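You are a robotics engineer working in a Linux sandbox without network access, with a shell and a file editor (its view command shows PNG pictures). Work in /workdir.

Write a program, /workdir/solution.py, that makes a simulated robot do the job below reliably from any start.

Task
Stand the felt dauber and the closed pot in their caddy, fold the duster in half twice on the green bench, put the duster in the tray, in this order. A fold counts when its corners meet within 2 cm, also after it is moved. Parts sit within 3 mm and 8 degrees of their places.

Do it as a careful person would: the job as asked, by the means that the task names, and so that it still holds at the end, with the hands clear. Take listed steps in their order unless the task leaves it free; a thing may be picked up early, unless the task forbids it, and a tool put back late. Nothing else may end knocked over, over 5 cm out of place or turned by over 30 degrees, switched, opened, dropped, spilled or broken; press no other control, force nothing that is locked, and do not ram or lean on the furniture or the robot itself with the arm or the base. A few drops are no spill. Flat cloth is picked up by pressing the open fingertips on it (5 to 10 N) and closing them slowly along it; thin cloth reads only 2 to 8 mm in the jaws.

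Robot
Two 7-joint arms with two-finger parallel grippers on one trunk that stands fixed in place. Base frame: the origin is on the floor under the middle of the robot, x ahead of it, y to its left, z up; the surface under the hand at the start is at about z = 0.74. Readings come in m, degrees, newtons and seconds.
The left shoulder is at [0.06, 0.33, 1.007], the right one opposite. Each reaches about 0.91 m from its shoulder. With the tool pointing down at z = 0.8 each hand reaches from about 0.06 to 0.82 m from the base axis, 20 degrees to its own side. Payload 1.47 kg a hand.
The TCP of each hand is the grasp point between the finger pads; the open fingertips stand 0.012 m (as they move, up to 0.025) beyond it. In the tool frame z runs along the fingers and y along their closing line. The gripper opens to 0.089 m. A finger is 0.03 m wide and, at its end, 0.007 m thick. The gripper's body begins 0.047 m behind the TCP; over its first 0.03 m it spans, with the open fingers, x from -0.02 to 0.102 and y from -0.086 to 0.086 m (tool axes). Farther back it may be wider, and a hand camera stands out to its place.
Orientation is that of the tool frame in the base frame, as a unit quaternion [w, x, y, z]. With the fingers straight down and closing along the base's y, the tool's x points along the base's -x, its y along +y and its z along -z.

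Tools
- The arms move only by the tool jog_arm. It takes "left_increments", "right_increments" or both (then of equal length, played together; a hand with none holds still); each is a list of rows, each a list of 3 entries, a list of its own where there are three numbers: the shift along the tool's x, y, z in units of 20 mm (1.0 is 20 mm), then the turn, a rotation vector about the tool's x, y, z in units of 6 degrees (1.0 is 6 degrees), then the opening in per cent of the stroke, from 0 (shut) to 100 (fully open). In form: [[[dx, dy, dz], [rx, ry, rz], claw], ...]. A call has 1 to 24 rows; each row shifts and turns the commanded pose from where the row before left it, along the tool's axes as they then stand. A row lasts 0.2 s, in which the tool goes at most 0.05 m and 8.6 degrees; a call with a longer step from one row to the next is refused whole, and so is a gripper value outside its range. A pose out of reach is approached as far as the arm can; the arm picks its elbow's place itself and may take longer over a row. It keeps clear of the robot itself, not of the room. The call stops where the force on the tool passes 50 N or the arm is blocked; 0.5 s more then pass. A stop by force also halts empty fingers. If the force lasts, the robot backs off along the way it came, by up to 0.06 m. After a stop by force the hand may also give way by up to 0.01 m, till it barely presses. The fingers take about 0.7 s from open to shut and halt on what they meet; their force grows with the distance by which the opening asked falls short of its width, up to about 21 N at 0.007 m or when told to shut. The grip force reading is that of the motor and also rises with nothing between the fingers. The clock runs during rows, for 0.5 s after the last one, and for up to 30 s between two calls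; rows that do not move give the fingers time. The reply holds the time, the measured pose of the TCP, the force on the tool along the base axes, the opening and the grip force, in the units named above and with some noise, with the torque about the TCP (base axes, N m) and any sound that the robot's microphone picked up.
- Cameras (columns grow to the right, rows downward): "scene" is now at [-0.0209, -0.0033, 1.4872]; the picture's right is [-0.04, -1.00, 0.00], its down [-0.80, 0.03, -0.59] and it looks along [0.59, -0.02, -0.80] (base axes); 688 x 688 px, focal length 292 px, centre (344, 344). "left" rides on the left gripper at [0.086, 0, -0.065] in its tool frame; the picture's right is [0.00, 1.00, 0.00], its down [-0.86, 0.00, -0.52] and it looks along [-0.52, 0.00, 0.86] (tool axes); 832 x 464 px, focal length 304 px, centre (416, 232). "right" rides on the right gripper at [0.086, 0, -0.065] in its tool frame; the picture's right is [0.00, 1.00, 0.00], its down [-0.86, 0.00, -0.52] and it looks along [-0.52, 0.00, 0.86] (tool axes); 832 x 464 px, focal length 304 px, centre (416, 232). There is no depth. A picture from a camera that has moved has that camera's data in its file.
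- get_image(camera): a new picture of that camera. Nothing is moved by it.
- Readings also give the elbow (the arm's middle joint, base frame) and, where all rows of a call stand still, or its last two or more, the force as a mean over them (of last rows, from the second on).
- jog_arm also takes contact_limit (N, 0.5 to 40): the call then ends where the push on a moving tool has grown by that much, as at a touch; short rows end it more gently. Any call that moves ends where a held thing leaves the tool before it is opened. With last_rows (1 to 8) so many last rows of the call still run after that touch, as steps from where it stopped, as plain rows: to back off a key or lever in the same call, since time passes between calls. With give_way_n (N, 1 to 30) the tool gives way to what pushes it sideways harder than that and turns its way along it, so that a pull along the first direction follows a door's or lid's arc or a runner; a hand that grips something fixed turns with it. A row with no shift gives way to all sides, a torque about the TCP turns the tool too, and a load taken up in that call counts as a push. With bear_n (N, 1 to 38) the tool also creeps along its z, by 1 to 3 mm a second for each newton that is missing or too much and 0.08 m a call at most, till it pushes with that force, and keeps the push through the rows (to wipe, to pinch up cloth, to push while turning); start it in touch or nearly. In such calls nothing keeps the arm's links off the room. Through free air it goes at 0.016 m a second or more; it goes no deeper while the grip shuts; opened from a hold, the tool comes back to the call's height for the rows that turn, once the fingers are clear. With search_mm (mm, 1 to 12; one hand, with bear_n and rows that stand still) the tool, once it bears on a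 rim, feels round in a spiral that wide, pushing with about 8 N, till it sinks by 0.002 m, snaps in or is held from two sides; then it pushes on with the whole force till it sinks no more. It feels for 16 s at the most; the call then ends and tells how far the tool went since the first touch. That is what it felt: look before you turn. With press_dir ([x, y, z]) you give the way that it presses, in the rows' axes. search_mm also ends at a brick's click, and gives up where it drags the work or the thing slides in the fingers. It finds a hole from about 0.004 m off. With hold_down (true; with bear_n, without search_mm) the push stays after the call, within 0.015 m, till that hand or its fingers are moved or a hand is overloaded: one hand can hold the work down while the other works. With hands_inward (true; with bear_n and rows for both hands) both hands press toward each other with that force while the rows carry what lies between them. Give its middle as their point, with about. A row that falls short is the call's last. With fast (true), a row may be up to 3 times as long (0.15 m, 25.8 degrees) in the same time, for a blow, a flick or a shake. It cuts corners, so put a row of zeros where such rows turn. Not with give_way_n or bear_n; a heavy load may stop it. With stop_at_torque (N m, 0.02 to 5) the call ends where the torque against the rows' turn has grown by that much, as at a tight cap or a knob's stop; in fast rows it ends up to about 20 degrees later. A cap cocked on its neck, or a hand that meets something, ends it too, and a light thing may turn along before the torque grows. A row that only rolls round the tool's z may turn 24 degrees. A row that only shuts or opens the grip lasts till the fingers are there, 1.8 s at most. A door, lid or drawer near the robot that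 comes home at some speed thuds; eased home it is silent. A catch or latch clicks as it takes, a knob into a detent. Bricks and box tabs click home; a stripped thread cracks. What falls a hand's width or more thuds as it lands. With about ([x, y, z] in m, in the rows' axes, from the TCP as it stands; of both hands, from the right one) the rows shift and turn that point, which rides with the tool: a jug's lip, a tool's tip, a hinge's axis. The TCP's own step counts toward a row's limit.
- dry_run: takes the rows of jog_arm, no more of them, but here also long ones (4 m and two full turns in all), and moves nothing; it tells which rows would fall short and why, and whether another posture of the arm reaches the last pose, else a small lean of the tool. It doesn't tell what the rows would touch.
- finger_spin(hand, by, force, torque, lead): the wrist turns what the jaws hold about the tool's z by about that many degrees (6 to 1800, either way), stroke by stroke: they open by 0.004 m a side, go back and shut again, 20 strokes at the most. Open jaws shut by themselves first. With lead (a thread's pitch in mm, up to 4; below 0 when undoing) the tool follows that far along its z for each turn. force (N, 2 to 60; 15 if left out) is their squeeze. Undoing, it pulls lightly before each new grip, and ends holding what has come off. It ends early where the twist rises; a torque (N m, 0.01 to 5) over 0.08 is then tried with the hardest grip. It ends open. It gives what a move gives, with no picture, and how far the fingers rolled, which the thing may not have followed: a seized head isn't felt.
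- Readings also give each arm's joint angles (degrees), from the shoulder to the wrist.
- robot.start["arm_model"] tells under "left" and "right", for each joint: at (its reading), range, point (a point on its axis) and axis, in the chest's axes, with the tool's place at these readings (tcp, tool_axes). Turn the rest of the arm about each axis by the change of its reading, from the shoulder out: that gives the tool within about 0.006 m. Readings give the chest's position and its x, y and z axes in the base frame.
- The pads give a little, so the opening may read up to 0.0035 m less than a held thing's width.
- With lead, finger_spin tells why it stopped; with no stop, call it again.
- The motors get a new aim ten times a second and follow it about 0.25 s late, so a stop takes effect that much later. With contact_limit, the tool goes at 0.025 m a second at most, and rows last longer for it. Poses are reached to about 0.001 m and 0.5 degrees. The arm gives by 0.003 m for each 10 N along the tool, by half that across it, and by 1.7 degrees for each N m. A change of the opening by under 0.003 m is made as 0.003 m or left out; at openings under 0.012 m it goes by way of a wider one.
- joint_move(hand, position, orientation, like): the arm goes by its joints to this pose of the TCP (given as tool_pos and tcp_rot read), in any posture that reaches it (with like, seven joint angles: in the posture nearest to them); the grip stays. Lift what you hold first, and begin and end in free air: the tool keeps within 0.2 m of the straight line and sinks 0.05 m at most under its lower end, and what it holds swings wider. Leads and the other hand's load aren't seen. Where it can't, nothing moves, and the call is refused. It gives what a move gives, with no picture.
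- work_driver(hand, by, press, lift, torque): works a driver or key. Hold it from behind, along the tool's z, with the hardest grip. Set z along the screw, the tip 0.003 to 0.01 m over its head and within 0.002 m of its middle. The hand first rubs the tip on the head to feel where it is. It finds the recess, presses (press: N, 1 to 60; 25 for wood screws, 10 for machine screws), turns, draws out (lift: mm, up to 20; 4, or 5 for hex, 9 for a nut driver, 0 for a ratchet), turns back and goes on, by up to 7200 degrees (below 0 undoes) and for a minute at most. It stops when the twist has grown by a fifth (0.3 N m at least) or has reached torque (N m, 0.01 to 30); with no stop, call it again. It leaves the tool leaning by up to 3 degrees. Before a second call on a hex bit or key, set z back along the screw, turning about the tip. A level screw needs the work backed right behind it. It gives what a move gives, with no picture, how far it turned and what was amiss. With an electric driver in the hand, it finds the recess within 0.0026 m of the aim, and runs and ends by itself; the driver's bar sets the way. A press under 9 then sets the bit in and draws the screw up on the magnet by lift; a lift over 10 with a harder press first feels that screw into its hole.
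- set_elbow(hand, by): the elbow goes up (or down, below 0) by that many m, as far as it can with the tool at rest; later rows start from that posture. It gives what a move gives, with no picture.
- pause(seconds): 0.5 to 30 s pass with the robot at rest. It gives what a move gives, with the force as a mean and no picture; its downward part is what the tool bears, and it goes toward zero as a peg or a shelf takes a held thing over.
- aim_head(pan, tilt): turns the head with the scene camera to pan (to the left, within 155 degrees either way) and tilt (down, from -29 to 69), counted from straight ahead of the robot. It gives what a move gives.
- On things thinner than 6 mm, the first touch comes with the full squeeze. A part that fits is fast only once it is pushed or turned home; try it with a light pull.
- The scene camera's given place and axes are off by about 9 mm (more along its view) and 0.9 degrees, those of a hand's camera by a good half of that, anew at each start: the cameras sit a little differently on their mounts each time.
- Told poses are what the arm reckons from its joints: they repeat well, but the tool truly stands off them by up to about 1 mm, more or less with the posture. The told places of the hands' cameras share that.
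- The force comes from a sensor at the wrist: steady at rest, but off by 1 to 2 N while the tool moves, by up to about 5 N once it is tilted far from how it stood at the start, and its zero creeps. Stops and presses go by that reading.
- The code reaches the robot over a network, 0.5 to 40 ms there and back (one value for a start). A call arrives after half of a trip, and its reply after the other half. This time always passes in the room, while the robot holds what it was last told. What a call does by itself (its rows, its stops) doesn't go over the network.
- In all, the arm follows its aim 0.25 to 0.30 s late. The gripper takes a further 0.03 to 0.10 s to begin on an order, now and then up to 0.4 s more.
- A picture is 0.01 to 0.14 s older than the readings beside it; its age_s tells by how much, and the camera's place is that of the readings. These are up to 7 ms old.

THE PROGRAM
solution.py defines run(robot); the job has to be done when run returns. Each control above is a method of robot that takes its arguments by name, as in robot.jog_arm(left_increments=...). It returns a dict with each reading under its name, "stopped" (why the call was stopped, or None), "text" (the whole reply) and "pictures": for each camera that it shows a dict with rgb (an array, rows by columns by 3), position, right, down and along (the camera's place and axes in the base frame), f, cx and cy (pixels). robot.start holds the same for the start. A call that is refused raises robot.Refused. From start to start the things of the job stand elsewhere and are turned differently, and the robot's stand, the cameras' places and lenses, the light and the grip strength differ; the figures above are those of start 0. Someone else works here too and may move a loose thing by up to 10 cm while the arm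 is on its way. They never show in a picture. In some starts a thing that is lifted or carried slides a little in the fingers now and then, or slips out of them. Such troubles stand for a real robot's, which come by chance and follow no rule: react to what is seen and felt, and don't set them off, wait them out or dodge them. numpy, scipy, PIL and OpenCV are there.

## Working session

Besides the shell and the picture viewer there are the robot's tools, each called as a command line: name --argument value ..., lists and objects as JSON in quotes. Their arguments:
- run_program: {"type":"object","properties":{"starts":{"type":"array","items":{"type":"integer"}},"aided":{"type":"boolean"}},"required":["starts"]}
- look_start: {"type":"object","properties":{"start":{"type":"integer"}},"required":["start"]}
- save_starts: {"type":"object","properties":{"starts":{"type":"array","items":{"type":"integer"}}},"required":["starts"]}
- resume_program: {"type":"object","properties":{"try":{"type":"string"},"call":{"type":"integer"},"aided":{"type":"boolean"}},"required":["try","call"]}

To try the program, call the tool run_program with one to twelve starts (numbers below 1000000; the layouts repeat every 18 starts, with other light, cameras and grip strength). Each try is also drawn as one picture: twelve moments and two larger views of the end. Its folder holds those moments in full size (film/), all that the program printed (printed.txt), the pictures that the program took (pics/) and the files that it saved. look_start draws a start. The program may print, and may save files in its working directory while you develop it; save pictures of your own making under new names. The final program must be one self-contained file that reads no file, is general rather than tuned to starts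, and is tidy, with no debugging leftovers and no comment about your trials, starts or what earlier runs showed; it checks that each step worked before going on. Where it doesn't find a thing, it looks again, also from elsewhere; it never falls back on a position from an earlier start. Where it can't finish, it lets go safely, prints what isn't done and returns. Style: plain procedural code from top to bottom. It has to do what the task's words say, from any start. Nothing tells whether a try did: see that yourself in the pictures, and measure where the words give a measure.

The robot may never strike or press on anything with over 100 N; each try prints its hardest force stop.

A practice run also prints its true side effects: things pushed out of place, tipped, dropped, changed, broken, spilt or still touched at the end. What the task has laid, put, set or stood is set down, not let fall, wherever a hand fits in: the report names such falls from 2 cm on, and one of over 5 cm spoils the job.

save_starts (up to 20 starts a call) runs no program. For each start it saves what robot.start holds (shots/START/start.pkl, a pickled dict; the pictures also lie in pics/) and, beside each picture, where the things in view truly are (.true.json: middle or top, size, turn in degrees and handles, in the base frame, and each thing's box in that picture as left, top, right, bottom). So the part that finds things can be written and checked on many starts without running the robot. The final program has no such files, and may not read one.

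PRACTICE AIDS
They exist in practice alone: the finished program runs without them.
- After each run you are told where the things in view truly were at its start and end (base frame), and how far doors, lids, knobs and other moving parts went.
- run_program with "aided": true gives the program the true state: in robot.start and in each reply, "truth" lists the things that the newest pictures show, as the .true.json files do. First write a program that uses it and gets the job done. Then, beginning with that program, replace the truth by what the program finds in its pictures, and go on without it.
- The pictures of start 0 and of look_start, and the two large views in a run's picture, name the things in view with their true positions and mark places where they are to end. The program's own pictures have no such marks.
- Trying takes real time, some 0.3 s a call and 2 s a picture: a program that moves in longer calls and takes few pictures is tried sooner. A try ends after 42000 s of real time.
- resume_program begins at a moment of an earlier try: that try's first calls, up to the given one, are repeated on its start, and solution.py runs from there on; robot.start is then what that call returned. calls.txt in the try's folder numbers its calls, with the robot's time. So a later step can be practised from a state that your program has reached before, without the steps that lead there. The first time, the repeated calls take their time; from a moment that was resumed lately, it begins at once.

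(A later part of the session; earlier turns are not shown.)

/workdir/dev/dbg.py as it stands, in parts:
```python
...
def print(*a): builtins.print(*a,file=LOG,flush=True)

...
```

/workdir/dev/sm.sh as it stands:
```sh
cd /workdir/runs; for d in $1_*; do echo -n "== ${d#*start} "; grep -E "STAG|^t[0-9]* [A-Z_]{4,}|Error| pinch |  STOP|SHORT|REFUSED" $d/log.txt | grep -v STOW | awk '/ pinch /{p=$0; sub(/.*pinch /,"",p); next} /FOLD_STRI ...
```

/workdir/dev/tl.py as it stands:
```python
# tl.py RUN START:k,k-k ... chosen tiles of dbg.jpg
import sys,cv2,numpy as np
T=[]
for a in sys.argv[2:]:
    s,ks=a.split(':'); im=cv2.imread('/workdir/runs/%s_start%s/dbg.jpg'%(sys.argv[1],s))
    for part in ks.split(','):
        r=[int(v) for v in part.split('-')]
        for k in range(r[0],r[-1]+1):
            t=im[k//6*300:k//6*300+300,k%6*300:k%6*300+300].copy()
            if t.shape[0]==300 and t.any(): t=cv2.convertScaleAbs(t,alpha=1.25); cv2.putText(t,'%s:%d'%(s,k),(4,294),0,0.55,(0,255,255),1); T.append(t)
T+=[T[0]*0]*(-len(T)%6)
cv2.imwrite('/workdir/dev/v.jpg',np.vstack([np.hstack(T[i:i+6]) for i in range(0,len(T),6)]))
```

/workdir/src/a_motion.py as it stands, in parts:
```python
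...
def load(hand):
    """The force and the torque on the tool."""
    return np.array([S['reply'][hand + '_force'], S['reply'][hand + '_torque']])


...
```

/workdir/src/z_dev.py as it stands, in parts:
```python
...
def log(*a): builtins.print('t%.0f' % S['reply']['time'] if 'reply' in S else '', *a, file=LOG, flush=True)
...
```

run_program --starts '[154,155,156,157,158,159,160,161,162,164,168,171]' --aided true

```text
start 154: the program ran to its end; ended at 1322 s after 681 calls; force stops 0; side effects: none; picture: runs/137_start154/film.png
truly, at the start (base frame, m): caddy middle [0.469, -0.256, 0.748], turned -92.0 degrees; turned pot middle [0.392, -0.113, 0.759], turned -137.0 degrees; turned lid middle [0.342, -0.277, 0.756], turned -88.0 degrees; felt dauber middle [0.331, -0.351, 0.767], turned -37.0 degrees; duster middle [0.56, 0.101, 0.76], its own corners [[0.599, 0.137, 0.745], [0.66, 0.079, 0.76], [0.456, 0.049, 0.741], [0.549, 0.181, 0.743]], 28% lying open; green bench top [0.64, -0.37, 0.74], turned 180.0 degrees; tray top [0.647, -0.24, 0.745], turned -88.0 degrees; maple pillar middle [0.412, -0.423, 0.822], turned -90.0 degrees; maple pillar middle [0.412, -0.471, 0.822], turned -90.0 degrees; maple pillar middle [0.412, -0.519, 0.822], turned -90.0 degrees; maple pillar middle [0.412, -0.567, 0.822], turned -90.0 degrees; vane wheel middle [0.578, -0.48, 0.763], turned -90.0 degrees; red candle middle [0.358, -0.423, 0.78], turned -90.0 degrees; red candle middle [0.358, -0.471, 0.78], turned -90.0 degrees; pillar rack middle [0.385, -0.495, 0.752], turned -90.0 degrees; red candle middle [0.358, -0.519, 0.78], turned -90.0 degrees
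truly, at the end (base frame, m): caddy middle [0.47, -0.257, 0.748], turned -92.0 degrees; turned pot middle [0.471, -0.228, 0.763], turned -136.0 degrees; turned lid middle [0.471, -0.228, 0.79], turned -83.0 degrees; felt dauber middle [0.468, -0.3, 0.771], turned -37.0 degrees; duster middle [0.499, 0.063, 0.742], its own corners [[0.644, -0.09, 0.741], [0.417, -0.075, 0.763], [0.424, 0.219, 0.742], [0.617, 0.198, 0.741]], 85% lying open; green bench top [0.64, -0.37, 0.74], turned 180.0 degrees; tray top [0.647, -0.24, 0.745], turned -88.0 degrees; maple pillar middle [0.412, -0.567, 0.822], turned -90.0 degrees; maple pillar middle [0.412, -0.519, 0.822], turned -90.0 degrees; maple pillar middle [0.412, -0.471, 0.822], turned -90.0 degrees; maple pillar middle [0.412, -0.423, 0.822], turned -90.0 degrees; red candle middle [0.358, -0.567, 0.78], turned -90.0 degrees; red candle middle [0.358, -0.519, 0.78], turned -90.0 degrees; turned tree middle [0.358, -0.646, 0.783], turned -90.0 degrees; red candle middle [0.358, -0.471, 0.78], turned -90.0 degrees; postal carton back bottom flap middle [0.391, 0.6, 0.751], turned to 0.0 degrees (shut 90.0, open 0.0)
truly, parts that move: postal carton back bottom flap turns from 90 (shut) to 0 (open) degrees: 0 at the start, 0 to 0 on the way, 0 at the end; postal carton right bottom flap turns from 90 (shut) to 0 (open) degrees: -0 at the start, -0 to -0 on the way, -0 at the end; postal carton back wall turns from 90 (shut) to 0 (open) degrees: 178 at the start, 178 to 178 on the way, 178 at the end; postal carton right wall turns from 90 (shut) to 0 (open) degrees: 2 at the start, 2 to 2 on the way, 2 at the end; postal carton back top flap turns from 90 (shut) to 0 (open) degrees: 0 at the start, 0 to 0 on the way, 0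 at the end; postal carton front bottom flap turns from 90 (shut) to 0 (open) degrees: 0 at the start, 0 to 0 on the way, 0 at the end; postal carton left bottom flap turns from 90 (shut) to 0 (open) degrees: 0 at the start, 0 to 0 on the way, 0 at the end; postal carton left wall turns from 90 (shut) to 0 (open) degrees: 2 at the start, 2 to 2 on the way, 2 at the end
Not done: time.

start 155: the program ran to its end; ended at 1313 s after 662 calls; force stops 0; side effects: none; picture: runs/137_start155/film.png
truly, at the start (base frame, m): caddy middle [0.335, -0.141, 0.748], turned -95.0 degrees; turned pot middle [0.237, -0.301, 0.759], turned 61.0 degrees; turned lid middle [0.231, -0.189, 0.756], turned -128.0 degrees; felt dauber middle [0.345, -0.034, 0.767], turned 106.0 degrees; duster middle [0.373, 0.157, 0.758], its own corners [[0.406, 0.203, 0.741], [0.467, 0.12, 0.763], [0.27, 0.104, 0.741], [0.341, 0.233, 0.741]], 27% lying open; green bench top [0.54, -0.32, 0.74], turned 180.0 degrees; tray top [0.54, -0.164, 0.745], turned -68.0 degrees; maple pillar middle [0.312, -0.373, 0.822], turned -90.0 degrees; maple pillar middle [0.312, -0.421, 0.822], turned -90.0 degrees; red candle middle [0.258, -0.373, 0.78], turned -90.0 degrees; maple pillar middle [0.312, -0.469, 0.822], turned -90.0 degrees; tray middle [0.54, -0.164, 0.755], turned -68.0 degrees; red candle middle [0.258, -0.421, 0.78], turned -90.0 degrees; vane wheel middle [0.478, -0.43, 0.763], turned -90.0 degrees; maple pillar middle [0.312, -0.517, 0.822], turned -90.0 degrees; pillar rack middle [0.285, -0.445, 0.752], turned -90.0 degrees
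truly, at the end (base frame, m): caddy middle [0.336, -0.143, 0.748], turned -96.0 degrees; turned pot middle [0.34, -0.116, 0.763], turned 66.0 degrees; turned lid middle [0.34, -0.116, 0.79], turned -128.0 degrees; felt dauber middle [0.331, -0.185, 0.771], turned 103.0 degrees; duster middle [0.537, -0.16, 0.748], its own corners [[0.582, -0.063, 0.747], [0.579, -0.067, 0.746], [0.579, -0.06, 0.753], [0.572, -0.062, 0.748]], 26% lying open; green bench top [0.54, -0.32, 0.74], turned 180.0 degrees; tray top [0.536, -0.168, 0.745], turned -67.0 degrees; maple pillar middle [0.312, -0.517, 0.822], turned -90.0 degrees; maple pillar middle [0.312, -0.469, 0.822], turned -90.0 degrees; maple pillar middle [0.312, -0.421, 0.822], turned -90.0 degrees; red tape gun middle [0.404, 0.45, 0.769], turned 0.0 degrees; pyramid base middle [0.445, -0.64, 0.755], turned -90.0 degrees; postal carton back wall middle [0.38, 0.65, 0.751], turned to 178.0 degrees (shut 90.0, open 0.0); maple pillar middle [0.312, -0.373, 0.822], turned -90.0 degrees; postal carton back top flap middle [0.469, 0.65, 0.751], turned to 0.0 degrees (shut 90.0, open 0.0); turned tree middle [0.258, -0.596, 0.783], turned -90.0 degrees
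truly, parts that move: postal carton right wall turns from 90 (shut) to 0 (open) degrees: 2 at the start, 2 to 2 on the way, 2 at the end; postal carton back wall turns from 90 (shut) to 0 (open) degrees: 178 at the start, 178 to 178 on the way, 178 at the end; postal carton back top flap turns from 90 (shut) to 0 (open) degrees: 0 at the start, 0 to 0 on the way, 0 at the end; postal carton right bottom flap turns from 90 (shut) to 0 (open) degrees: -0 at the start, -0 to -0 on the way, -0 at the end; postal carton back bottom flap turns from 90 (shut) to 0 (open) degrees: 0 at the start, 0 to 0 on the way, 0 at the end; postal carton left wall turns from 90 (shut) to 0 (open) degrees: 2 at the start, 2 to 2 on the way, 2 at the end; postal carton left top flap turns from 90 (shut) to 0 (open) degrees: 0 at the start, 0 to 0 on the way, 0 at the end; postal carton left bottom flap turns from 90 (shut) to 0 (open) degrees: 0 at the start, 0 to 0 on the way, 0 at the end
Done.

start 156: the program ran to its end; ended at 870 s after 449 calls; force stops 0; side effects: none; picture: runs/137_start156/film.png
truly, at the start (base frame, m): caddy middle [0.362, -0.191, 0.748], turned -90.0 degrees; turned pot middle [0.374, -0.062, 0.759], turned 154.0 degrees; turned lid middle [0.27, -0.208, 0.756], turned 119.0 degrees; felt dauber middle [0.294, -0.285, 0.767], turned 69.0 degrees; duster middle [0.426, 0.143, 0.76], its own corners [[0.452, 0.2, 0.741], [0.522, 0.138, 0.761], [0.326, 0.075, 0.741], [0.396, 0.222, 0.741]], 27% lying open; green bench top [0.54, -0.32, 0.74], turned 180.0 degrees; tray top [0.554, -0.215, 0.745], turned -93.0 degrees; maple pillar middle [0.312, -0.373, 0.822], turned -90.0 degrees; maple pillar middle [0.312, -0.421, 0.822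], turned -90.0 degrees; maple pillar middle [0.312, -0.469, 0.822], turned -90.0 degrees; tray middle [0.554, -0.215, 0.755], turned -93.0 degrees; red candle middle [0.258, -0.373, 0.78], turned -90.0 degrees; vane wheel middle [0.478, -0.43, 0.763], turned -90.0 degrees; red candle middle [0.258, -0.421, 0.78], turned -90.0 degrees; maple pillar middle [0.312, -0.517, 0.822], turned -90.0 degrees; pillar rack middle [0.285, -0.445, 0.752], turned -90.0 degrees
truly, at the end (base frame, m): caddy middle [0.362, -0.191, 0.748], turned -90.0 degrees; turned pot middle [0.362, -0.162, 0.763], turned 154.0 degrees; turned lid middle [0.362, -0.163, 0.79], turned 122.0 degrees; felt dauber middle [0.362, -0.234, 0.771], turned 69.0 degrees; duster middle [0.557, -0.212, 0.748], its own corners [[0.634, -0.14, 0.748], [0.633, -0.142, 0.747], [0.637, -0.15, 0.747], [0.627, -0.141, 0.758]], 26% lying open; green bench top [0.54, -0.32, 0.74], turned 180.0 degrees; tray top [0.554, -0.215, 0.745], turned -93.0 degrees; maple pillar middle [0.312, -0.517, 0.822], turned -90.0 degrees; maple pillar middle [0.312, -0.469, 0.822], turned -90.0 degrees; maple pillar middle [0.312, -0.421, 0.822], turned -90.0 degrees; red tape gun middle [0.404, 0.45, 0.769], turned 0.0 degrees; pyramid base middle [0.445, -0.64, 0.755], turned -90.0 degrees; postal carton back wall middle [0.38, 0.65, 0.751], turned to 178.0 degrees (shut 90.0, open 0.0); maple pillar middle [0.312, -0.373, 0.822], turned -90.0 degrees; turned tree middle [0.258, -0.596, 0.783], turned -90.0 degrees; postal carton back top flap middle [0.469, 0.65, 0.751], turned to 0.0 degrees (shut 90.0, open 0.0)
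truly, parts that move: postal carton right wall turns from 90 (shut) to 0 (open) degrees: 2 at the start, 2 to 2 on the way, 2 at the end; postal carton back wall turns from 90 (shut) to 0 (open) degrees: 178 at the start, 178 to 178 on the way, 178 at the end; postal carton right top flap turns from 90 (shut) to 0 (open) degrees: -0 at the start, -0 to -0 on the way, -0 at the end; postal carton back top flap turns from 90 (shut) to 0 (open) degrees: 0 at the start, 0 to 0 on the way, 0 at the end; postal carton right bottom flap turns from 90 (shut) to 0 (open) degrees: -0 at the start, -0 to -0 on the way, -0 at the end; postal carton back bottom flap turns from 90 (shut) to 0 (open) degrees: 0 at the start, 0 to 0 on the way, 0 at the end; postal carton left wall turns from 90 (shut) to 0 (open) degrees: 2 at the start, 2 to 2 on the way, 2 at the end; postal carton left top flap turns from 90 (shut) to 0 (open) degrees: 0 at the start, 0 to 0 on the way, 0 at the end
Done.

start 157: the program ran to its end; ended at 1323 s after 639 calls; force stops 0; side effects: none; picture: runs/137_start157/film.png
truly, at the start (base frame, m): caddy middle [0.362, -0.254, 0.748], turned -96.0 degrees; turned pot middle [0.344, -0.103, 0.759], turned 115.0 degrees; turned lid middle [0.254, -0.158, 0.756], turned -43.0 degrees; felt dauber middle [0.276, -0.243, 0.767], turned -179.0 degrees; duster middle [0.339, 0.118, 0.756], its own corners [[0.386, 0.133, 0.741], [0.436, 0.072, 0.763], [0.235, 0.087, 0.741], [0.288, 0.209, 0.741]], 29% lying open; green bench top [0.54, -0.32, 0.74], turned 180.0 degrees; tray top [0.554, -0.174, 0.745], turned -108.0 degrees; maple pillar middle [0.312, -0.373, 0.822], turned -90.0 degrees; maple pillar middle [0.312, -0.421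, 0.822], turned -90.0 degrees; vane wheel middle [0.478, -0.43, 0.763], turned -90.0 degrees; maple pillar middle [0.312, -0.469, 0.822], turned -90.0 degrees; tray middle [0.554, -0.174, 0.755], turned -108.0 degrees; red candle middle [0.258, -0.373, 0.78], turned -90.0 degrees; maple pillar middle [0.312, -0.517, 0.822], turned -90.0 degrees; red candle middle [0.258, -0.421, 0.78], turned -90.0 degrees; pillar rack middle [0.285, -0.445, 0.752], turned -90.0 degrees
truly, at the end (base frame, m): caddy middle [0.363, -0.254, 0.748], turned -96.0 degrees; turned pot middle [0.366, -0.225, 0.763], turned 115.0 degrees; turned lid middle [0.366, -0.225, 0.79], turned -43.0 degrees; felt dauber middle [0.359, -0.297, 0.771], turned -179.0 degrees; duster middle [0.474, 0.141, 0.742], its own corners [[0.632, 0.297, 0.741], [0.345, 0.262, 0.741], [0.318, -0.017, 0.744], [0.629, -0.012, 0.746]], 97% lying open; green bench top [0.54, -0.32, 0.74], turned 180.0 degrees; tray top [0.554, -0.174, 0.745], turned -108.0 degrees; maple pillar middle [0.312, -0.517, 0.822], turned -90.0 degrees; maple pillar middle [0.312, -0.469, 0.822], turned -90.0 degrees; maple pillar middle [0.312, -0.421, 0.822], turned -90.0 degrees; red tape gun middle [0.404, 0.45, 0.769], turned 0.0 degrees; pyramid base middle [0.445, -0.64, 0.755], turned -90.0 degrees; postal carton right wall middle [0.38, 0.62, 0.744], turned to 2.0 degrees (shut 90.0, open 0.0); maple pillar middle [0.312, -0.373, 0.822], turned -90.0 degrees; postal carton back wall middle [0.38, 0.65, 0.751], turned to 178.0 degrees (shut 90.0, open 0.0); postal carton back top flap middle [0.469, 0.65, 0.751], turned to 0.0 degrees (shut 90.0, open 0.0)
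truly, parts that move: postal carton right wall turns from 90 (shut) to 0 (open) degrees: 2 at the start, 2 to 2 on the way, 2 at the end; postal carton back wall turns from 90 (shut) to 0 (open) degrees: 178 at the start, 178 to 178 on the way, 178 at the end; postal carton back top flap turns from 90 (shut) to 0 (open) degrees: 0 at the start, 0 to 0 on the way, 0 at the end; postal carton right bottom flap turns from 90 (shut) to 0 (open) degrees: -0 at the start, -0 to -0 on the way, -0 at the end; postal carton back bottom flap turns from 90 (shut) to 0 (open) degrees: 0 at the start, 0 to 0 on the way, 0 at the end; postal carton left wall turns from 90 (shut) to 0 (open) degrees: 2 at the start, 2 to 2 on the way, 2 at the end; postal carton left top flap turns from 90 (shut) to 0 (open) degrees: 0 at the start, 0 to 0 on the way, 0 at the end
Not done: time.

start 158: the program ran to its end; ended at 1341 s after 656 calls; force stops 0; side effects: none; picture: runs/137_start158/film.png
truly, at the start (base frame, m): caddy middle [0.379, -0.198, 0.748], turned -100.0 degrees; turned pot middle [0.334, -0.01, 0.759], turned 93.0 degrees; turned lid middle [0.229, -0.037, 0.756], turned -78.0 degrees; felt dauber middle [0.291, -0.254, 0.767], turned 161.0 degrees; duster middle [0.383, 0.165, 0.756], its own corners [[0.423, 0.178, 0.741], [0.479, 0.126, 0.767], [0.268, 0.14, 0.741], [0.371, 0.252, 0.741]], 28% lying open; green bench top [0.54, -0.27, 0.74], turned 180.0 degrees; tray top [0.576, -0.152, 0.745], turned -98.0 degrees; maple pillar middle [0.312, -0.323, 0.822], turned -90.0 degrees; maple pillar middle [0.312, -0.371, 0.822], turned -90.0 degrees; maple pillar middle [0.312, -0.419, 0.822], turned -90.0 degrees; red candle middle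 [0.258, -0.323, 0.78], turned -90.0 degrees; maple pillar middle [0.312, -0.467, 0.822], turned -90.0 degrees; red candle middle [0.258, -0.371, 0.78], turned -90.0 degrees; vane wheel middle [0.478, -0.38, 0.763], turned -90.0 degrees; red candle middle [0.258, -0.419, 0.78], turned -90.0 degrees; pillar rack middle [0.285, -0.395, 0.752], turned -90.0 degrees
truly, at the end (base frame, m): caddy middle [0.381, -0.198, 0.748], turned -99.0 degrees; turned pot middle [0.386, -0.17, 0.763], turned 93.0 degrees; turned lid middle [0.386, -0.17, 0.79], turned -78.0 degrees; felt dauber middle [0.374, -0.241, 0.771], turned 160.0 degrees; duster middle [0.469, 0.216, 0.748], its own corners [[0.616, 0.357, 0.754], [0.388, 0.238, 0.75], [0.389, 0.051, 0.741], [0.39, 0.26, 0.761]], 37% lying open; green bench top [0.54, -0.27, 0.74], turned 180.0 degrees; tray top [0.576, -0.152, 0.745], turned -98.0 degrees; maple pillar middle [0.312, -0.467, 0.822], turned -90.0 degrees; red tape gun middle [0.404, 0.5, 0.769], turned 0.0 degrees; maple pillar middle [0.312, -0.419, 0.822], turned -90.0 degrees; pyramid base middle [0.445, -0.59, 0.755], turned -90.0 degrees; fan shaft middle [0.258, -0.734, 0.825], turned -90.0 degrees; turned tree middle [0.258, -0.546, 0.783], turned -90.0 degrees; turned tree middle [0.258, -0.593, 0.783], turned -90.0 degrees; maple pillar middle [0.312, -0.371, 0.822], turned -90.0 degrees; turned tree middle [0.258, -0.64, 0.783], turned -90.0 degrees
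truly, parts that move: postal carton right wall turns from 90 (shut) to 0 (open) degrees: 2 at the start, 2 to 2 on the way, 2 at the end; postal carton back wall turns from 90 (shut) to 0 (open) degrees: 178 at the start, 178 to 178 on the way, 178 at the end; postal carton back top flap turns from 90 (shut) to 0 (open) degrees: 0 at the start, 0 to 0 on the way, 0 at the end; postal carton right bottom flap turns from 90 (shut) to 0 (open) degrees: -0 at the start, -0 to -0 on the way, -0 at the end; postal carton back bottom flap turns from 90 (shut) to 0 (open) degrees: 0 at the start, 0 to 0 on the way, 0 at the end; postal carton left wall turns from 90 (shut) to 0 (open) degrees: 2 at the start, 2 to 2 on the way, 2 at the end; postal carton left top flap turns from 90 (shut) to 0 (open) degrees: 0 at the start, 0 to 0 on the way, 0 at the end
Not done: time.

start 159: the program ran to its end; ended at 630 s after 361 calls; force stops 0; side effects: none; picture: runs/137_start159/film.png
truly, at the start (base frame, m): caddy middle [0.438, -0.146, 0.748], turned -92.0 degrees; turned pot middle [0.386, 0.039, 0.759], turned -133.0 degrees; turned lid middle [0.35, -0.149, 0.756], turned -88.0 degrees; felt dauber middle [0.357, -0.258, 0.767], turned -164.0 degrees; duster middle [0.46, 0.248, 0.757], its own corners [[0.49, 0.302, 0.741], [0.559, 0.223, 0.763], [0.369, 0.167, 0.741], [0.426, 0.317, 0.741]], 28% lying open; green bench top [0.64, -0.27, 0.74], turned 180.0 degrees; tray top [0.633, -0.104, 0.745], turned -96.0 degrees; maple pillar middle [0.412, -0.323, 0.822], turned -90.0 degrees; maple pillar middle [0.412, -0.371, 0.822], turned -90.0 degrees; red candle middle [0.358, -0.323, 0.78], turned -90.0 degrees; maple pillar middle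 [0.412, -0.419, 0.822], turned -90.0 degrees; red candle middle [0.358, -0.371, 0.78], turned -90.0 degrees; pillar rack middle [0.385, -0.395, 0.752], turned -90.0 degrees; red candle middle [0.358, -0.419, 0.78], turned -90.0 degrees; maple pillar middle [0.412, -0.467, 0.822], turned -90.0 degrees; vane wheel middle [0.578, -0.38, 0.763], turned -90.0 degrees
truly, at the end (base frame, m): caddy middle [0.438, -0.145, 0.748], turned -92.0 degrees; turned pot middle [0.439, -0.117, 0.763], turned -133.0 degrees; turned lid middle [0.439, -0.117, 0.79], turned -88.0 degrees; felt dauber middle [0.437, -0.188, 0.771], turned -167.0 degrees; duster middle [0.603, 0.206, 0.741], its own corners [[0.463, 0.375, 0.741], [0.772, 0.348, 0.744], [0.734, 0.037, 0.741], [0.433, 0.062, 0.741]], 98% lying open; green bench top [0.64, -0.27, 0.74], turned 180.0 degrees; tray top [0.633, -0.104, 0.745], turned -96.0 degrees; maple pillar middle [0.412, -0.467, 0.822], turned -90.0 degrees; fan shaft middle [0.358, -0.734, 0.825], turned -90.0 degrees; maple pillar middle [0.412, -0.419, 0.822], turned -90.0 degrees; turned tree middle [0.358, -0.546, 0.783], turned -90.0 degrees; turned tree middle [0.358, -0.593, 0.783], turned -90.0 degrees; turned tree middle [0.358, -0.64, 0.783], turned -90.0 degrees; red candle middle [0.358, -0.467, 0.78], turned -90.0 degrees; maple pillar middle [0.412, -0.371, 0.822], turned -90.0 degrees; turned tree middle [0.358, -0.687, 0.783], turned -90.0 degrees
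truly, parts that move: postal carton back bottom flap turns from 90 (shut) to 0 (open) degrees: 0 at the start, 0 to 0 on the way, 0 at the end; postal carton back wall turns from 90 (shut) to 0 (open) degrees: 178 at the start, 178 to 178 on the way, 178 at the end; postal carton back top flap turns from 90 (shut) to 0 (open) degrees: 0 at the start, 0 to 0 on the way, 0 at the end; postal carton front bottom flap turns from 90 (shut) to 0 (open) degrees: 0 at the start, 0 to 0 on the way, 0 at the end
Not done: the duster is not folded and not in the tray.

start 160: the program ran to its end; ended at 1362 s after 669 calls; force stops 0; side effects: none; picture: runs/137_start160/film.png
truly, at the start (base frame, m): caddy middle [0.443, -0.146, 0.748], turned -100.0 degrees; turned pot middle [0.346, -0.168, 0.759], turned 165.0 degrees; turned lid middle [0.419, -0.015, 0.756], turned 44.0 degrees; felt dauber middle [0.394, -0.253, 0.767], turned -131.0 degrees; duster middle [0.442, 0.207, 0.754], its own corners [[0.511, 0.195, 0.742], [0.531, 0.154, 0.761], [0.318, 0.185, 0.741], [0.442, 0.3, 0.741]], 30% lying open; green bench top [0.64, -0.27, 0.74], turned 180.0 degrees; tray top [0.642, -0.118, 0.745], turned -76.0 degrees; maple pillar middle [0.412, -0.323, 0.822], turned -90.0 degrees; maple pillar middle [0.412, -0.371, 0.822], turned -90.0 degrees; red candle middle [0.358, -0.323, 0.78], turned -90.0 degrees; maple pillar middle [0.412, -0.419, 0.822], turned -90.0 degrees; red candle middle [0.358, -0.371, 0.78], turned -90.0 degrees; maple pillar middle [0.412, -0.467, 0.822], turned -90.0 degrees; red candle middle [0.358, -0.419, 0.78], turned -90.0 degrees; pillar rack middle [0.385, -0.395, 0.752], turned -90.0 degrees; red candle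 middle [0.358, -0.467, 0.78], turned -90.0 degrees
truly, at the end (base frame, m): caddy middle [0.444, -0.146, 0.748], turned -100.0 degrees; turned pot middle [0.448, -0.118, 0.763], turned 166.0 degrees; turned lid middle [0.449, -0.118, 0.79], turned 44.0 degrees; felt dauber middle [0.436, -0.189, 0.771], turned -131.0 degrees; duster middle [0.586, 0.175, 0.748], its own corners [[0.665, 0.029, 0.741], [0.675, 0.34, 0.741], [0.455, 0.282, 0.741], [0.614, 0.065, 0.784]], 52% lying open; green bench top [0.64, -0.27, 0.74], turned 180.0 degrees; tray top [0.642, -0.118, 0.745], turned -76.0 degrees; maple pillar middle [0.412, -0.467, 0.822], turned -90.0 degrees; fan shaft middle [0.358, -0.734, 0.825], turned -90.0 degrees; maple pillar middle [0.412, -0.419, 0.822], turned -90.0 degrees; turned tree middle [0.358, -0.546, 0.783], turned -90.0 degrees; turned tree middle [0.358, -0.593, 0.783], turned -90.0 degrees; turned tree middle [0.358, -0.64, 0.783], turned -90.0 degrees; red candle middle [0.358, -0.467, 0.78], turned -90.0 degrees; maple pillar middle [0.412, -0.371, 0.822], turned -90.0 degrees; turned tree middle [0.358, -0.687, 0.783], turned -90.0 degrees
truly, parts that move: postal carton back bottom flap turns from 90 (shut) to 0 (open) degrees: 0 at the start, 0 to 0 on the way, 0 at the end; postal carton back wall turns from 90 (shut) to 0 (open) degrees: 178 at the start, 178 to 178 on the way, 178 at the end; postal carton back top flap turns from 90 (shut) to 0 (open) degrees: 0 at the start, 0 to 0 on the way, 0 at the end; postal carton front bottom flap turns from 90 (shut) to 0 (open) degrees: 0 at the start, 0 to 0 on the way, 0 at the end; postal carton left bottom flap turns from 90 (shut) to 0 (open) degrees: 0 at the start, 0 to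 0 on the way, 0 at the end; postal carton left wall turns from 90 (shut) to 0 (open) degrees: 2 at the start, 2 to 2 on the way, 2 at the end
Not done: time.

start 161: the program ran to its end; ended at 1333 s after 650 calls; force stops 0; side effects: none; picture: runs/137_start161/film.png
truly, at the start (base frame, m): caddy middle [0.446, -0.238, 0.748], turned -93.0 degrees; turned pot middle [0.414, -0.117, 0.759], turned -85.0 degrees; turned lid middle [0.338, -0.058, 0.756], turned 94.0 degrees; felt dauber middle [0.444, -0.362, 0.767], turned -46.0 degrees; duster middle [0.421, 0.124, 0.755], its own corners [[0.469, 0.142, 0.741], [0.524, 0.085, 0.765], [0.32, 0.093, 0.742], [0.384, 0.208, 0.741]], 28% lying open; green bench top [0.64, -0.37, 0.74], turned 180.0 degrees; tray top [0.646, -0.225, 0.745], turned -66.0 degrees; maple pillar middle [0.412, -0.423, 0.822], turned -90.0 degrees; maple pillar middle [0.412, -0.471, 0.822], turned -90.0 degrees; red candle middle [0.358, -0.423, 0.78], turned -90.0 degrees; red candle middle [0.358, -0.471, 0.78], turned -90.0 degrees; maple pillar middle [0.412, -0.519, 0.822], turned -90.0 degrees; tray middle [0.646, -0.225, 0.755], turned -66.0 degrees; pillar rack middle [0.385, -0.495, 0.752], turned -90.0 degrees; red candle middle [0.358, -0.519, 0.78], turned -90.0 degrees; maple pillar middle [0.412, -0.567, 0.822], turned -90.0 degrees
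truly, at the end (base frame, m): caddy middle [0.446, -0.238, 0.748], turned -93.0 degrees; turned pot middle [0.448, -0.21, 0.763], turned -85.0 degrees; turned lid middle [0.449, -0.211, 0.79], turned 88.0 degrees; felt dauber middle [0.444, -0.281, 0.771], turned -49.0 degrees; duster middle [0.522, 0.11, 0.745], its own corners [[0.666, -0.031, 0.741], [0.395, -0.053, 0.741], [0.402, 0.247, 0.741], [0.647, 0.274, 0.749]], 81% lying open; green bench top [0.64, -0.37, 0.74], turned 180.0 degrees; tray top [0.646, -0.225, 0.745], turned -66.0 degrees; maple pillar middle [0.412, -0.567, 0.822], turned -90.0 degrees; maple pillar middle [0.412, -0.519, 0.822], turned -90.0 degrees; maple pillar middle [0.412, -0.471, 0.822], turned -90.0 degrees; maple pillar middle [0.412, -0.423, 0.822], turned -90.0 degrees; red candle middle [0.358, -0.567, 0.78], turned -90.0 degrees; red candle middle [0.358, -0.519, 0.78], turned -90.0 degrees; turned tree middle [0.358, -0.646, 0.783], turned -90.0 degrees; red candle middle [0.358, -0.471, 0.78], turned -90.0 degrees; postal carton back bottom flap middle [0.391, 0.6, 0.751], turned to 0.0 degrees (shut 90.0, open 0.0)
truly, parts that move: postal carton right bottom flap turns from 90 (shut) to 0 (open) degrees: -0 at the start, -0 to -0 on the way, -0 at the end; postal carton right wall turns from 90 (shut) to 0 (open) degrees: 2 at the start, 2 to 2 on the way, 2 at the end; postal carton back bottom flap turns from 90 (shut) to 0 (open) degrees: 0 at the start, 0 to 0 on the way, 0 at the end; postal carton back wall turns from 90 (shut) to 0 (open) degrees: 178 at the start, 178 to 178 on the way, 178 at the end; postal carton back top flap turns from 90 (shut) to 0 (open) degrees: 0 at the start, 0 to 0 on the way, 0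 at the end; postal carton front bottom flap turns from 90 (shut) to 0 (open) degrees: 0 at the start, 0 to 0 on the way, 0 at the end; postal carton left bottom flap turns from 90 (shut) to 0 (open) degrees: 0 at the start, 0 to 0 on the way, 0 at the end; postal carton left wall turns from 90 (shut) to 0 (open) degrees: 2 at the start, 2 to 2 on the way, 2 at the end
Not done: time.

start 162: the program ran to its end; ended at 389 s after 218 calls; force stops 0; side effects: none; picture: runs/137_start162/film.png
truly, at the start (base frame, m): caddy middle [0.496, -0.263, 0.748], turned -86.0 degrees; turned pot middle [0.501, -0.103, 0.759], turned -87.0 degrees; turned lid middle [0.41, -0.083, 0.756], turned -51.0 degrees; felt dauber middle [0.403, -0.231, 0.767], turned -127.0 degrees; duster middle [0.547, 0.089, 0.759], its own corners [[0.579, 0.126, 0.743], [0.646, 0.093, 0.761], [0.447, 0.03, 0.741], [0.511, 0.157, 0.744]], 25% lying open; green bench top [0.69, -0.37, 0.74], turned 180.0 degrees; tray top [0.69, -0.236, 0.745], turned -115.0 degrees; maple pillar middle [0.462, -0.423, 0.822], turned -90.0 degrees; red candle middle [0.408, -0.423, 0.78], turned -90.0 degrees; maple pillar middle [0.462, -0.471, 0.822], turned -90.0 degrees; red candle middle [0.408, -0.471, 0.78], turned -90.0 degrees; maple pillar middle [0.462, -0.519, 0.822], turned -90.0 degrees; red candle middle [0.408, -0.519, 0.78], turned -90.0 degrees; pillar rack middle [0.435, -0.495, 0.752], turned -90.0 degrees; tray middle [0.69, -0.236, 0.755], turned -115.0 degrees; maple pillar middle [0.462, -0.567, 0.822], turned -90.0 degrees
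truly, at the end (base frame, m): caddy middle [0.496, -0.263, 0.748], turned -86.0 degrees; turned pot middle [0.495, -0.235, 0.763], turned -87.0 degrees; turned lid middle [0.495, -0.235, 0.79], turned -52.0 degrees; felt dauber middle [0.499, -0.306, 0.771], turned -126.0 degrees; duster middle [0.693, -0.235, 0.748], its own corners [[0.792, -0.196, 0.746], [0.787, -0.192, 0.747], [0.786, -0.198, 0.748], [0.79, -0.201, 0.746]], 25% lying open; green bench top [0.69, -0.37, 0.74], turned 180.0 degrees; tray top [0.69, -0.236, 0.745], turned -115.0 degrees; maple pillar middle [0.462, -0.567, 0.822], turned -90.0 degrees; maple pillar middle [0.462, -0.519, 0.822], turned -90.0 degrees; maple pillar middle [0.462, -0.471, 0.822], turned -90.0 degrees; maple pillar middle [0.462, -0.423, 0.822], turned -90.0 degrees; red candle middle [0.408, -0.567, 0.78], turned -90.0 degrees; red candle middle [0.408, -0.519, 0.78], turned -90.0 degrees; turned tree middle [0.408, -0.646, 0.783], turned -90.0 degrees; red candle middle [0.408, -0.471, 0.78], turned -90.0 degrees; turned tree middle [0.408, -0.693, 0.783], turned -90.0 degrees
truly, parts that move: postal carton right bottom flap turns from 90 (shut) to 0 (open) degrees: -0 at the start, -0 to -0 on the way, -0 at the end; postal carton back bottom flap turns from 90 (shut) to 0 (open) degrees: 0 at the start, 0 to 0 on the way, 0 at the end; postal carton right wall turns from 90 (shut) to 0 (open) degrees: 2 at the start, 2 to 2 on the way, 2 at the end; postal carton back wall turns from 90 (shut) to 0 (open) degrees: 178 at the start, 178 to 178 on the way, 178 at the end; postal carton back top flap turns from 90 (shut) to 0 (open) degrees: 0 at the start, 0 to 0 on the way, 0 at the end; postal carton front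 bottom flap turns from 90 (shut) to 0 (open) degrees: 0 at the start, 0 to 0 on the way, 0 at the end; postal carton left bottom flap turns from 90 (shut) to 0 (open) degrees: 0 at the start, 0 to 0 on the way, 0 at the end
Done.

start 164: the program ran to its end; ended at 493 s after 259 calls; force stops 0; side effects: none; picture: runs/137_start164/film.png
truly, at the start (base frame, m): caddy middle [0.46, -0.245, 0.748], turned -75.0 degrees; turned pot middle [0.45, -0.071, 0.759], turned 76.0 degrees; turned lid middle [0.348, -0.209, 0.756], turned -109.0 degrees; felt dauber middle [0.335, -0.069, 0.767], turned -178.0 degrees; duster middle [0.507, 0.125, 0.756], its own corners [[0.525, 0.175, 0.741], [0.609, 0.163, 0.755], [0.42, 0.036, 0.741], [0.459, 0.19, 0.741]], 27% lying open; green bench top [0.64, -0.32, 0.74], turned 180.0 degrees; tray top [0.649, -0.207, 0.745], turned -81.0 degrees; maple pillar middle [0.412, -0.373, 0.822], turned -90.0 degrees; maple pillar middle [0.412, -0.421, 0.822], turned -90.0 degrees; maple pillar middle [0.412, -0.469, 0.822], turned -90.0 degrees; red candle middle [0.358, -0.373, 0.78], turned -90.0 degrees; red candle middle [0.358, -0.421, 0.78], turned -90.0 degrees; maple pillar middle [0.412, -0.517, 0.822], turned -90.0 degrees; red candle middle [0.358, -0.469, 0.78], turned -90.0 degrees; pillar rack middle [0.385, -0.445, 0.752], turned -90.0 degrees; vane wheel middle [0.578, -0.43, 0.763], turned -90.0 degrees
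truly, at the end (base frame, m): caddy middle [0.461, -0.245, 0.748], turned -75.0 degrees; turned pot middle [0.454, -0.218, 0.763], turned 78.0 degrees; turned lid middle [0.455, -0.218, 0.79], turned -108.0 degrees; felt dauber middle [0.472, -0.286, 0.771], turned -178.0 degrees; duster middle [0.649, -0.205, 0.748], its own corners [[0.712, -0.122, 0.746], [0.711, -0.121, 0.747], [0.715, -0.122, 0.748], [0.713, -0.125, 0.746]], 25% lying open; green bench top [0.64, -0.32, 0.74], turned 180.0 degrees; tray top [0.649, -0.207, 0.745], turned -81.0 degrees; maple pillar middle [0.412, -0.517, 0.822], turned -90.0 degrees; maple pillar middle [0.412, -0.469, 0.822], turned -90.0 degrees; maple pillar middle [0.412, -0.421, 0.822], turned -90.0 degrees; turned tree middle [0.358, -0.596, 0.783], turned -90.0 degrees; red candle middle [0.358, -0.517, 0.78], turned -90.0 degrees; turned tree middle [0.358, -0.643, 0.783], turned -90.0 degrees; red candle middle [0.358, -0.469, 0.78], turned -90.0 degrees; maple pillar middle [0.412, -0.373, 0.822], turned -90.0 degrees; fan shaft middle [0.358, -0.784, 0.825], turned -90.0 degrees
truly, parts that move: postal carton back bottom flap turns from 90 (shut) to 0 (open) degrees: 0 at the start, 0 to 0 on the way, 0 at the end; postal carton back wall turns from 90 (shut) to 0 (open) degrees: 178 at the start, 178 to 178 on the way, 178 at the end; postal carton back top flap turns from 90 (shut) to 0 (open) degrees: 0 at the start, 0 to 0 on the way, 0 at the end; postal carton front bottom flap turns from 90 (shut) to 0 (open) degrees: 0 at the start, 0 to 0 on the way, 0 at the end; postal carton left bottom flap turns from 90 (shut) to 0 (open) degrees: 0 at the start, 0 to 0 on the way, 0 at the end; postal carton left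 wall turns from 90 (shut) to 0 (open) degrees: 2 at the start, 2 to 2 on the way, 2 at the end
Done.

start 168: the program ran to its end; ended at 1349 s after 698 calls; force stops 0; side effects: none; picture: runs/137_start168/film.png
truly, at the start (base frame, m): caddy middle [0.502, -0.127, 0.748], turned -113.0 degrees; turned pot middle [0.394, -0.167, 0.759], turned 98.0 degrees; turned lid middle [0.402, -0.294, 0.756], turned -164.0 degrees; felt dauber middle [0.409, -0.109, 0.767], turned 7.0 degrees; duster middle [0.532, 0.132, 0.764], its own corners [[0.552, 0.165, 0.74], [0.623, 0.13, 0.757], [0.443, 0.057, 0.742], [0.479, 0.193, 0.741]], 25% lying open; green bench top [0.69, -0.32, 0.74], turned 180.0 degrees; tray top [0.704, -0.176, 0.745], turned -94.0 degrees; maple pillar middle [0.462, -0.373, 0.822], turned -90.0 degrees; maple pillar middle [0.462, -0.421, 0.822], turned -90.0 degrees; red candle middle [0.408, -0.373, 0.78], turned -90.0 degrees; maple pillar middle [0.462, -0.469, 0.822], turned -90.0 degrees; red candle middle [0.408, -0.421, 0.78], turned -90.0 degrees; maple pillar middle [0.462, -0.517, 0.822], turned -90.0 degrees; red candle middle [0.408, -0.469, 0.78], turned -90.0 degrees; pillar rack middle [0.435, -0.445, 0.752], turned -90.0 degrees; red candle middle [0.408, -0.517, 0.78], turned -90.0 degrees
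truly, at the end (base frame, m): caddy middle [0.504, -0.128, 0.748], turned -115.0 degrees; turned pot middle [0.515, -0.101, 0.763], turned 97.0 degrees; turned lid middle [0.515, -0.101, 0.79], turned -166.0 degrees; felt dauber middle [0.486, -0.167, 0.771], turned 6.0 degrees; duster middle [0.482, 0.149, 0.754], its own corners [[0.543, 0.158, 0.752], [0.472, 0.184, 0.78], [0.558, 0.124, 0.744], [0.515, 0.124, 0.746]], 21% lying open; green bench top [0.69, -0.32, 0.74], turned 180.0 degrees; tray top [0.704, -0.176, 0.745], turned -94.0 degrees; maple pillar middle [0.462, -0.517, 0.822], turned -90.0 degrees; maple pillar middle [0.462, -0.469, 0.822], turned -90.0 degrees; maple pillar middle [0.462, -0.421, 0.822], turned -90.0 degrees; turned tree middle [0.408, -0.596, 0.783], turned -90.0 degrees; red candle middle [0.408, -0.517, 0.78], turned -90.0 degrees; turned tree middle [0.408, -0.643, 0.783], turned -90.0 degrees; red candle middle [0.408, -0.469, 0.78], turned -90.0 degrees; fan shaft middle [0.408, -0.784, 0.825], turned -90.0 degrees; maple pillar middle [0.462, -0.373, 0.822], turned -90.0 degrees
truly, parts that move: postal carton back bottom flap turns from 90 (shut) to 0 (open) degrees: 0 at the start, 0 to 0 on the way, 0 at the end; postal carton right wall turns from 90 (shut) to 0 (open) degrees: 2 at the start, 2 to 2 on the way, 2 at the end; postal carton back wall turns from 90 (shut) to 0 (open) degrees: 178 at the start, 178 to 178 on the way, 178 at the end; postal carton back top flap turns from 90 (shut) to 0 (open) degrees: 0 at the start, 0 to 0 on the way, 0 at the end; postal carton front bottom flap turns from 90 (shut) to 0 (open) degrees: 0 at the start, 0 to 0 on the way, 0 at the end; postal carton left bottom flap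 turns from 90 (shut) to 0 (open) degrees: 0 at the start, 0 to 0 on the way, 0 at the end; postal carton left wall turns from 90 (shut) to 0 (open) degrees: 2 at the start, 2 to 2 on the way, 2 at the end
Not done: time.

start 171: the program ran to its end; ended at 1339 s after 641 calls; force stops 0; side effects: none; picture: runs/137_start171/film.png
truly, at the start (base frame, m): caddy middle [0.55, -0.15, 0.748], turned -90.0 degrees; turned pot middle [0.454, -0.072, 0.759], turned 52.0 degrees; turned lid middle [0.629, 0.04, 0.756], turned -150.0 degrees; felt dauber middle [0.463, -0.211, 0.767], turned 125.0 degrees; duster middle [0.57, 0.16, 0.759], its own corners [[0.598, 0.207, 0.743], [0.664, 0.144, 0.766], [0.479, 0.098, 0.741], [0.52, 0.248, 0.743]], 28% lying open; green bench top [0.74, -0.27, 0.74], turned 180.0 degrees; tray top [0.726, -0.149, 0.745], turned -101.0 degrees; maple pillar middle [0.512, -0.323, 0.822], turned -90.0 degrees; red candle middle [0.458, -0.323, 0.78], turned -90.0 degrees; maple pillar middle [0.512, -0.371, 0.822], turned -90.0 degrees; red candle middle [0.458, -0.371, 0.78], turned -90.0 degrees; maple pillar middle [0.512, -0.419, 0.822], turned -90.0 degrees; red candle middle [0.458, -0.419, 0.78], turned -90.0 degrees; pillar rack middle [0.485, -0.395, 0.752], turned -90.0 degrees; maple pillar middle [0.512, -0.467, 0.822], turned -90.0 degrees; red candle middle [0.458, -0.467, 0.78], turned -90.0 degrees
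truly, at the end (base frame, m): caddy middle [0.551, -0.15, 0.748], turned -90.0 degrees; turned pot middle [0.552, -0.122, 0.763], turned 51.0 degrees; turned lid middle [0.552, -0.122, 0.79], turned -149.0 degrees; felt dauber middle [0.552, -0.193, 0.771], turned 125.0 degrees; duster middle [0.601, 0.179, 0.742], its own corners [[0.471, 0.353, 0.741], [0.426, 0.045, 0.741], [0.729, 0.002, 0.741], [0.73, 0.284, 0.741]], 97% lying open; green bench top [0.74, -0.27, 0.74], turned 180.0 degrees; tray top [0.726, -0.149, 0.745], turned -101.0 degrees; fan shaft middle [0.458, -0.734, 0.825], turned -90.0 degrees; maple pillar middle [0.512, -0.467, 0.822], turned -90.0 degrees; turned tree middle [0.458, -0.546, 0.783], turned -90.0 degrees; turned tree middle [0.458, -0.593, 0.783], turned -90.0 degrees; turned tree middle [0.458, -0.64, 0.783], turned -90.0 degrees; maple pillar middle [0.512, -0.419, 0.822], turned -90.0 degrees; red candle middle [0.458, -0.467, 0.78], turned -90.0 degrees; turned tree middle [0.458, -0.687, 0.783], turned -90.0 degrees; red candle middle [0.458, -0.419, 0.78], turned -90.0 degrees
truly, parts that move: postal carton right bottom flap turns from 90 (shut) to 0 (open) degrees: -0 at the start, -0 to -0 on the way, -0 at the end; postal carton back bottom flap turns from 90 (shut) to 0 (open) degrees: 0 at the start, 0 to 0 on the way, 0 at the end; postal carton back wall turns from 90 (shut) to 0 (open) degrees: 178 at the start, 178 to 178 on the way, 178 at the end; postal carton back top flap turns from 90 (shut) to 0 (open) degrees: 0 at the start, 0 to 0 on the way, 0 at the end; postal carton front bottom flap turns from 90 (shut) to 0 (open) degrees: 0 at the start, 0 to 0 on the way, 0 at the end
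Not done: time.
```

```bash
sh /workdir/dev/sm.sh 137
```

```text
== 154 S S S O S S S S S S O 
== 155 S S |332 F1 F2[3.2, 6.4] E3 (1 -3)g24 IN[2.0] LAY False REFUSED joint_move it found no way there; nothing moved S REFUSED joint_move it found no way there; nothing moved S SH S S S S S |898 F1 F2[2.7, 2.7] E32 (15 -28)g53 S S |1190 F1 F2[7.2, 2.7] E5 (4 -3)g18 IN[3.6] E5 (3 -4)g10 LAY True END1307 
== 156 S S |268 F1 F2[3.6, 1.4] E17 (1 17)g21 S S S S S |742 F1 F2[6.8, 2.9] E17 (9 -14)g27 IN[6.1] E9 (0 9)g17 LAY True END864 
== 157 S S S S |467 F1 F2[3.5, 6.5] E7 (7 2)g11 IN[1.6] LAY False SH S S S S S S S S S 
== 158 S S S S S |473 F1 F2[7.5, 2.9] E20 (0 20)g23 S S S S S SH S S S REFUSED joint_move it found no way there; nothing moved S S S S S 
== 159 S S S |406 F1 |436 F1 |465 F1 |494 F1 |524 F1 |555 F1 |584 F1 |615 F1 END628 the duster is not folded and not in the tray 
== 160 S S S |368 F1 F2[8.1, 6.9] E18 (6 -17)g25 S S S |787 F1 F2[7.2, 7.2] E33 (11 -30)g34 S S S |1140 F1 S S S S 
== 161 S S S |489 F1 F2[7.2, 3.2] E57 (-56 10)g64 S S S SH S S S |1035 F1 F2[2.0, 8.5] E41 (26 -32)g36 S S S S 
== 162 S S |263 F1 F2[7.9, 2.4] E12 (6 -11)g19 IN[5.6] E4 (-3 2)g10 LAY True END385 
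== 164 S S S |371 F1 F2[7.5, 2.4] E9 (-9 3)g18 IN[3.7] E8 (-8 0)g5 LAY True END488 
== 168 S S S S S S S O S |1006 F1 F2[4.0, 3.2] E7 (6 -3)g24 IN[3.2] E19 (11 -15)g26 IN[3.2] E21 (13 -16)g26 IN[5.5] E21 (14 -16)g25 IN[3.5] E19 (14 -13)g26 IN[3.2] E20 (15 -14)g26 LAY False SH 
== 171 S S S |359 F1 F2[7.9, 1.9] E5 (-4 2)g21 IN[4.3] LAY False SH S S S SH S S |925 F1 F2[1.9, 2.9] S S S S S S 
```

```bash
cd /workdir/dev; cat > f3.py <<'EOF'
# f3.py RUN : strip and square corners round every second fold
import sys,glob,pickle,numpy as np
for d in sorted(glob.glob('/workdir/runs/%s_*'%sys.argv[1])):
    D=pickle.load(open(d+'/data.pkl','rb')); T=[float(l.split()[0][1:]) for l in open(d+'/log.txt') if 'FOLD_STRIP' in l]
    for t in T:
        k=max(i for i,x in enumerate(D) if x['time']<t)
        if k+1>=len(D): continue
        A,B=(np.array(D[j]['truth']['own_corners'])*1000 for j in (k,k+1)); o=D[k]['outline']*1000; q=D[k+1]['outline']*1000
        L=sorted(np.argsort(A[:,1])[2:],key=lambda i:A[i,2]); R=sorted(np.argsort(A[:,1])[:2],key=lambda i:A[i,2]); order=[R[1],R[0],L[0],L[1]]
        f=lambda v:'(%d %d)'%tuple(np.round(v[:2]))
        print(d[-3:],k,'strip R',f(A[R[1]]-A[R[0]]),'L',f(A[L[1]]-A[L[0]]),'mid err %.0f'%((o[:,1].max()+o[:,1].min())/2-(A[L,1].max()+A[R,1].min())/2),'| sq',*[f(B[i]-B[:,:].mean(0)) for i in order],'z',np.round(B[order,2]-740).astype(int).tolist())
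EOF
python3 f3.py 137
```

```text
155 5 strip R (6 8) L (4 1) mid err 2 | sq (2 -17) (-3 5) (0 7) (0 4) z [1, 1, 2, 3]
155 21 strip R (32 10) L (3 11) mid err 1 | sq (24 -17) (-24 6) (-6 7) (6 5) z [2, 1, 1, 1]
155 27 strip R (-4 -7) L (0 9) mid err 0 | sq (-2 4) (2 -12) (-4 4) (4 4) z [1, 1, 3, 7]
156 4 strip R (6 6) L (1 -6) mid err 4 | sq (-1 -3) (4 5) (1 4) (-5 -5) z [1, 1, 10, 17]
156 14 strip R (5 7) L (-9 -3) mid err -2 | sq (8 -16) (-2 3) (-2 9) (-5 4) z [2, 1, 1, 12]
157 8 strip R (5 4) L (-1 -2) mid err 1 | sq (2 -6) (0 2) (2 5) (-4 -2) z [1, 1, 2, 4]
158 7 strip R (4 -1) L (2 -3) mid err -3 | sq (9 -6) (-3 6) (-3 4) (-4 -4) z [1, 1, 12, 20]
160 6 strip R (3 8) L (-1 1) mid err -2 | sq (8 -14) (-4 8) (-2 -2) (-2 8) z [1, 1, 3, 1]
160 15 strip R (0 8) L (4 0) mid err -2 | sq (12 -19) (-9 8) (-2 7) (0 3) z [1, 1, 2, 3]
161 9 strip R (3 1) L (10 9) mid err -0 | sq (30 -1) (-21 -16) (-32 16) (22 2) z [1, 2, 1, 1]
161 20 strip R (4 -4) L (0 7) mid err -2 | sq (20 -14) (-11 -11) (-8 9) (0 15) z [1, 1, 2, 1]
162 4 strip R (7 8) L (0 2) mid err 4 | sq (8 -9) (-2 5) (-4 6) (-2 -3) z [1, 1, 1, 3]
164 6 strip R (5 9) L (2 5) mid err 2 | sq (4 -11) (-5 3) (-2 6) (3 2) z [1, 1, 1, 3]
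168 22 strip R (19 -11) L (7 0) mid err -1 | sq (8 -4) (-14 -8) (2 4) (4 7) z [1, 5, 9, 9]
171 6 strip R (4 3) L (-2 5) mid err 0 | sq (-4 -10) (-9 2) (6 0) (7 8) z [1, 1, 2, 1]
171 19 strip R (4 6) L (-7 6) mid err -0 | sq (-30 -26) (32 -7) (30 0) (-33 32) z [1, 1, 1, 11]
```

```bash
cd /workdir/dev; python3 tl.py 137 155:6-7 157:9-10 171:7-8 161:9-10,20-21 171:19-20 160:6-7 159:6-7 168:21-22; grep -A12 "^t39[0-9]\|^t38[0-9] T" ../runs/137_start159/log.txt | tail -14 | cut -c1-200
```

```text
t390 T A1.02 312x315 s11 
t400   SHORT [' arm can: row 5 (row 5: the arm would meet the other arm; short by 0.01 m and 0.0 degrees)'] {'right': [0.46, 0.22, 0.85, -185.44, 0.0, 0.0, 50.0]}
t401   SHORT [' arm can: row 1 (row 1: the arm would meet the other arm; short by 0.01 m and 0.0 degrees)'] {'right': [0.46, 0.22, 0.85, -185.44, 0.0, 0.0, 50.0]}
t402  hover_pair False (740 190 850) w44.9 | (465 207 850) w44.4
t404   SHORT ['arm can: row 1 (row 1: the arm would meet the other arm; short by 0.006 m and 0.0 degrees)'] {'right': [0.46, 0.21, 0.86, -185.5, -0.01, -0.11, 30.0]}
t405   SHORT ['arm can: row 1 (row 1: the arm would meet the other arm; short by 0.006 m and 0.0 degrees)'] {'right': [0.46, 0.21, 0.86, -185.39, -0.01, -0.23, 30.0]}
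t406 FOLD_SHEET  
t406   SHORT ['arm can: row 1 (row 1: the arm would meet the other arm; short by 0.034 m and 1.0 degrees)'] {'right': [0.46, 0.21, 1.06, -185.5, 4.81, 6.27, 30.0]}
t406   SHORT ['arm can: row 1 (row 1: the arm would meet the other arm; short by 0.034 m and 1.0 degrees)'] {'right': [0.46, 0.21, 1.06, -185.5, 4.81, 6.27, 30.0]}
t419 T A1.02 312x315 s11 
t430   SHORT [' arm can: row 5 (row 5: the arm would meet the other arm; short by 0.01 m and 0.0 degrees)'] {'right': [0.46, 0.22, 0.85, -185.42, 0.0, 0.0, 50.0]}
t431   SHORT [' arm can: row 1 (row 1: the arm would meet the other arm; short by 0.01 m and 0.0 degrees)'] {'right': [0.46, 0.22, 0.85, -185.42, 0.0, 0.0, 50.0]}
t432  hover_pair False (740 190 851) w44.9 | (465 206 850) w44.9
```

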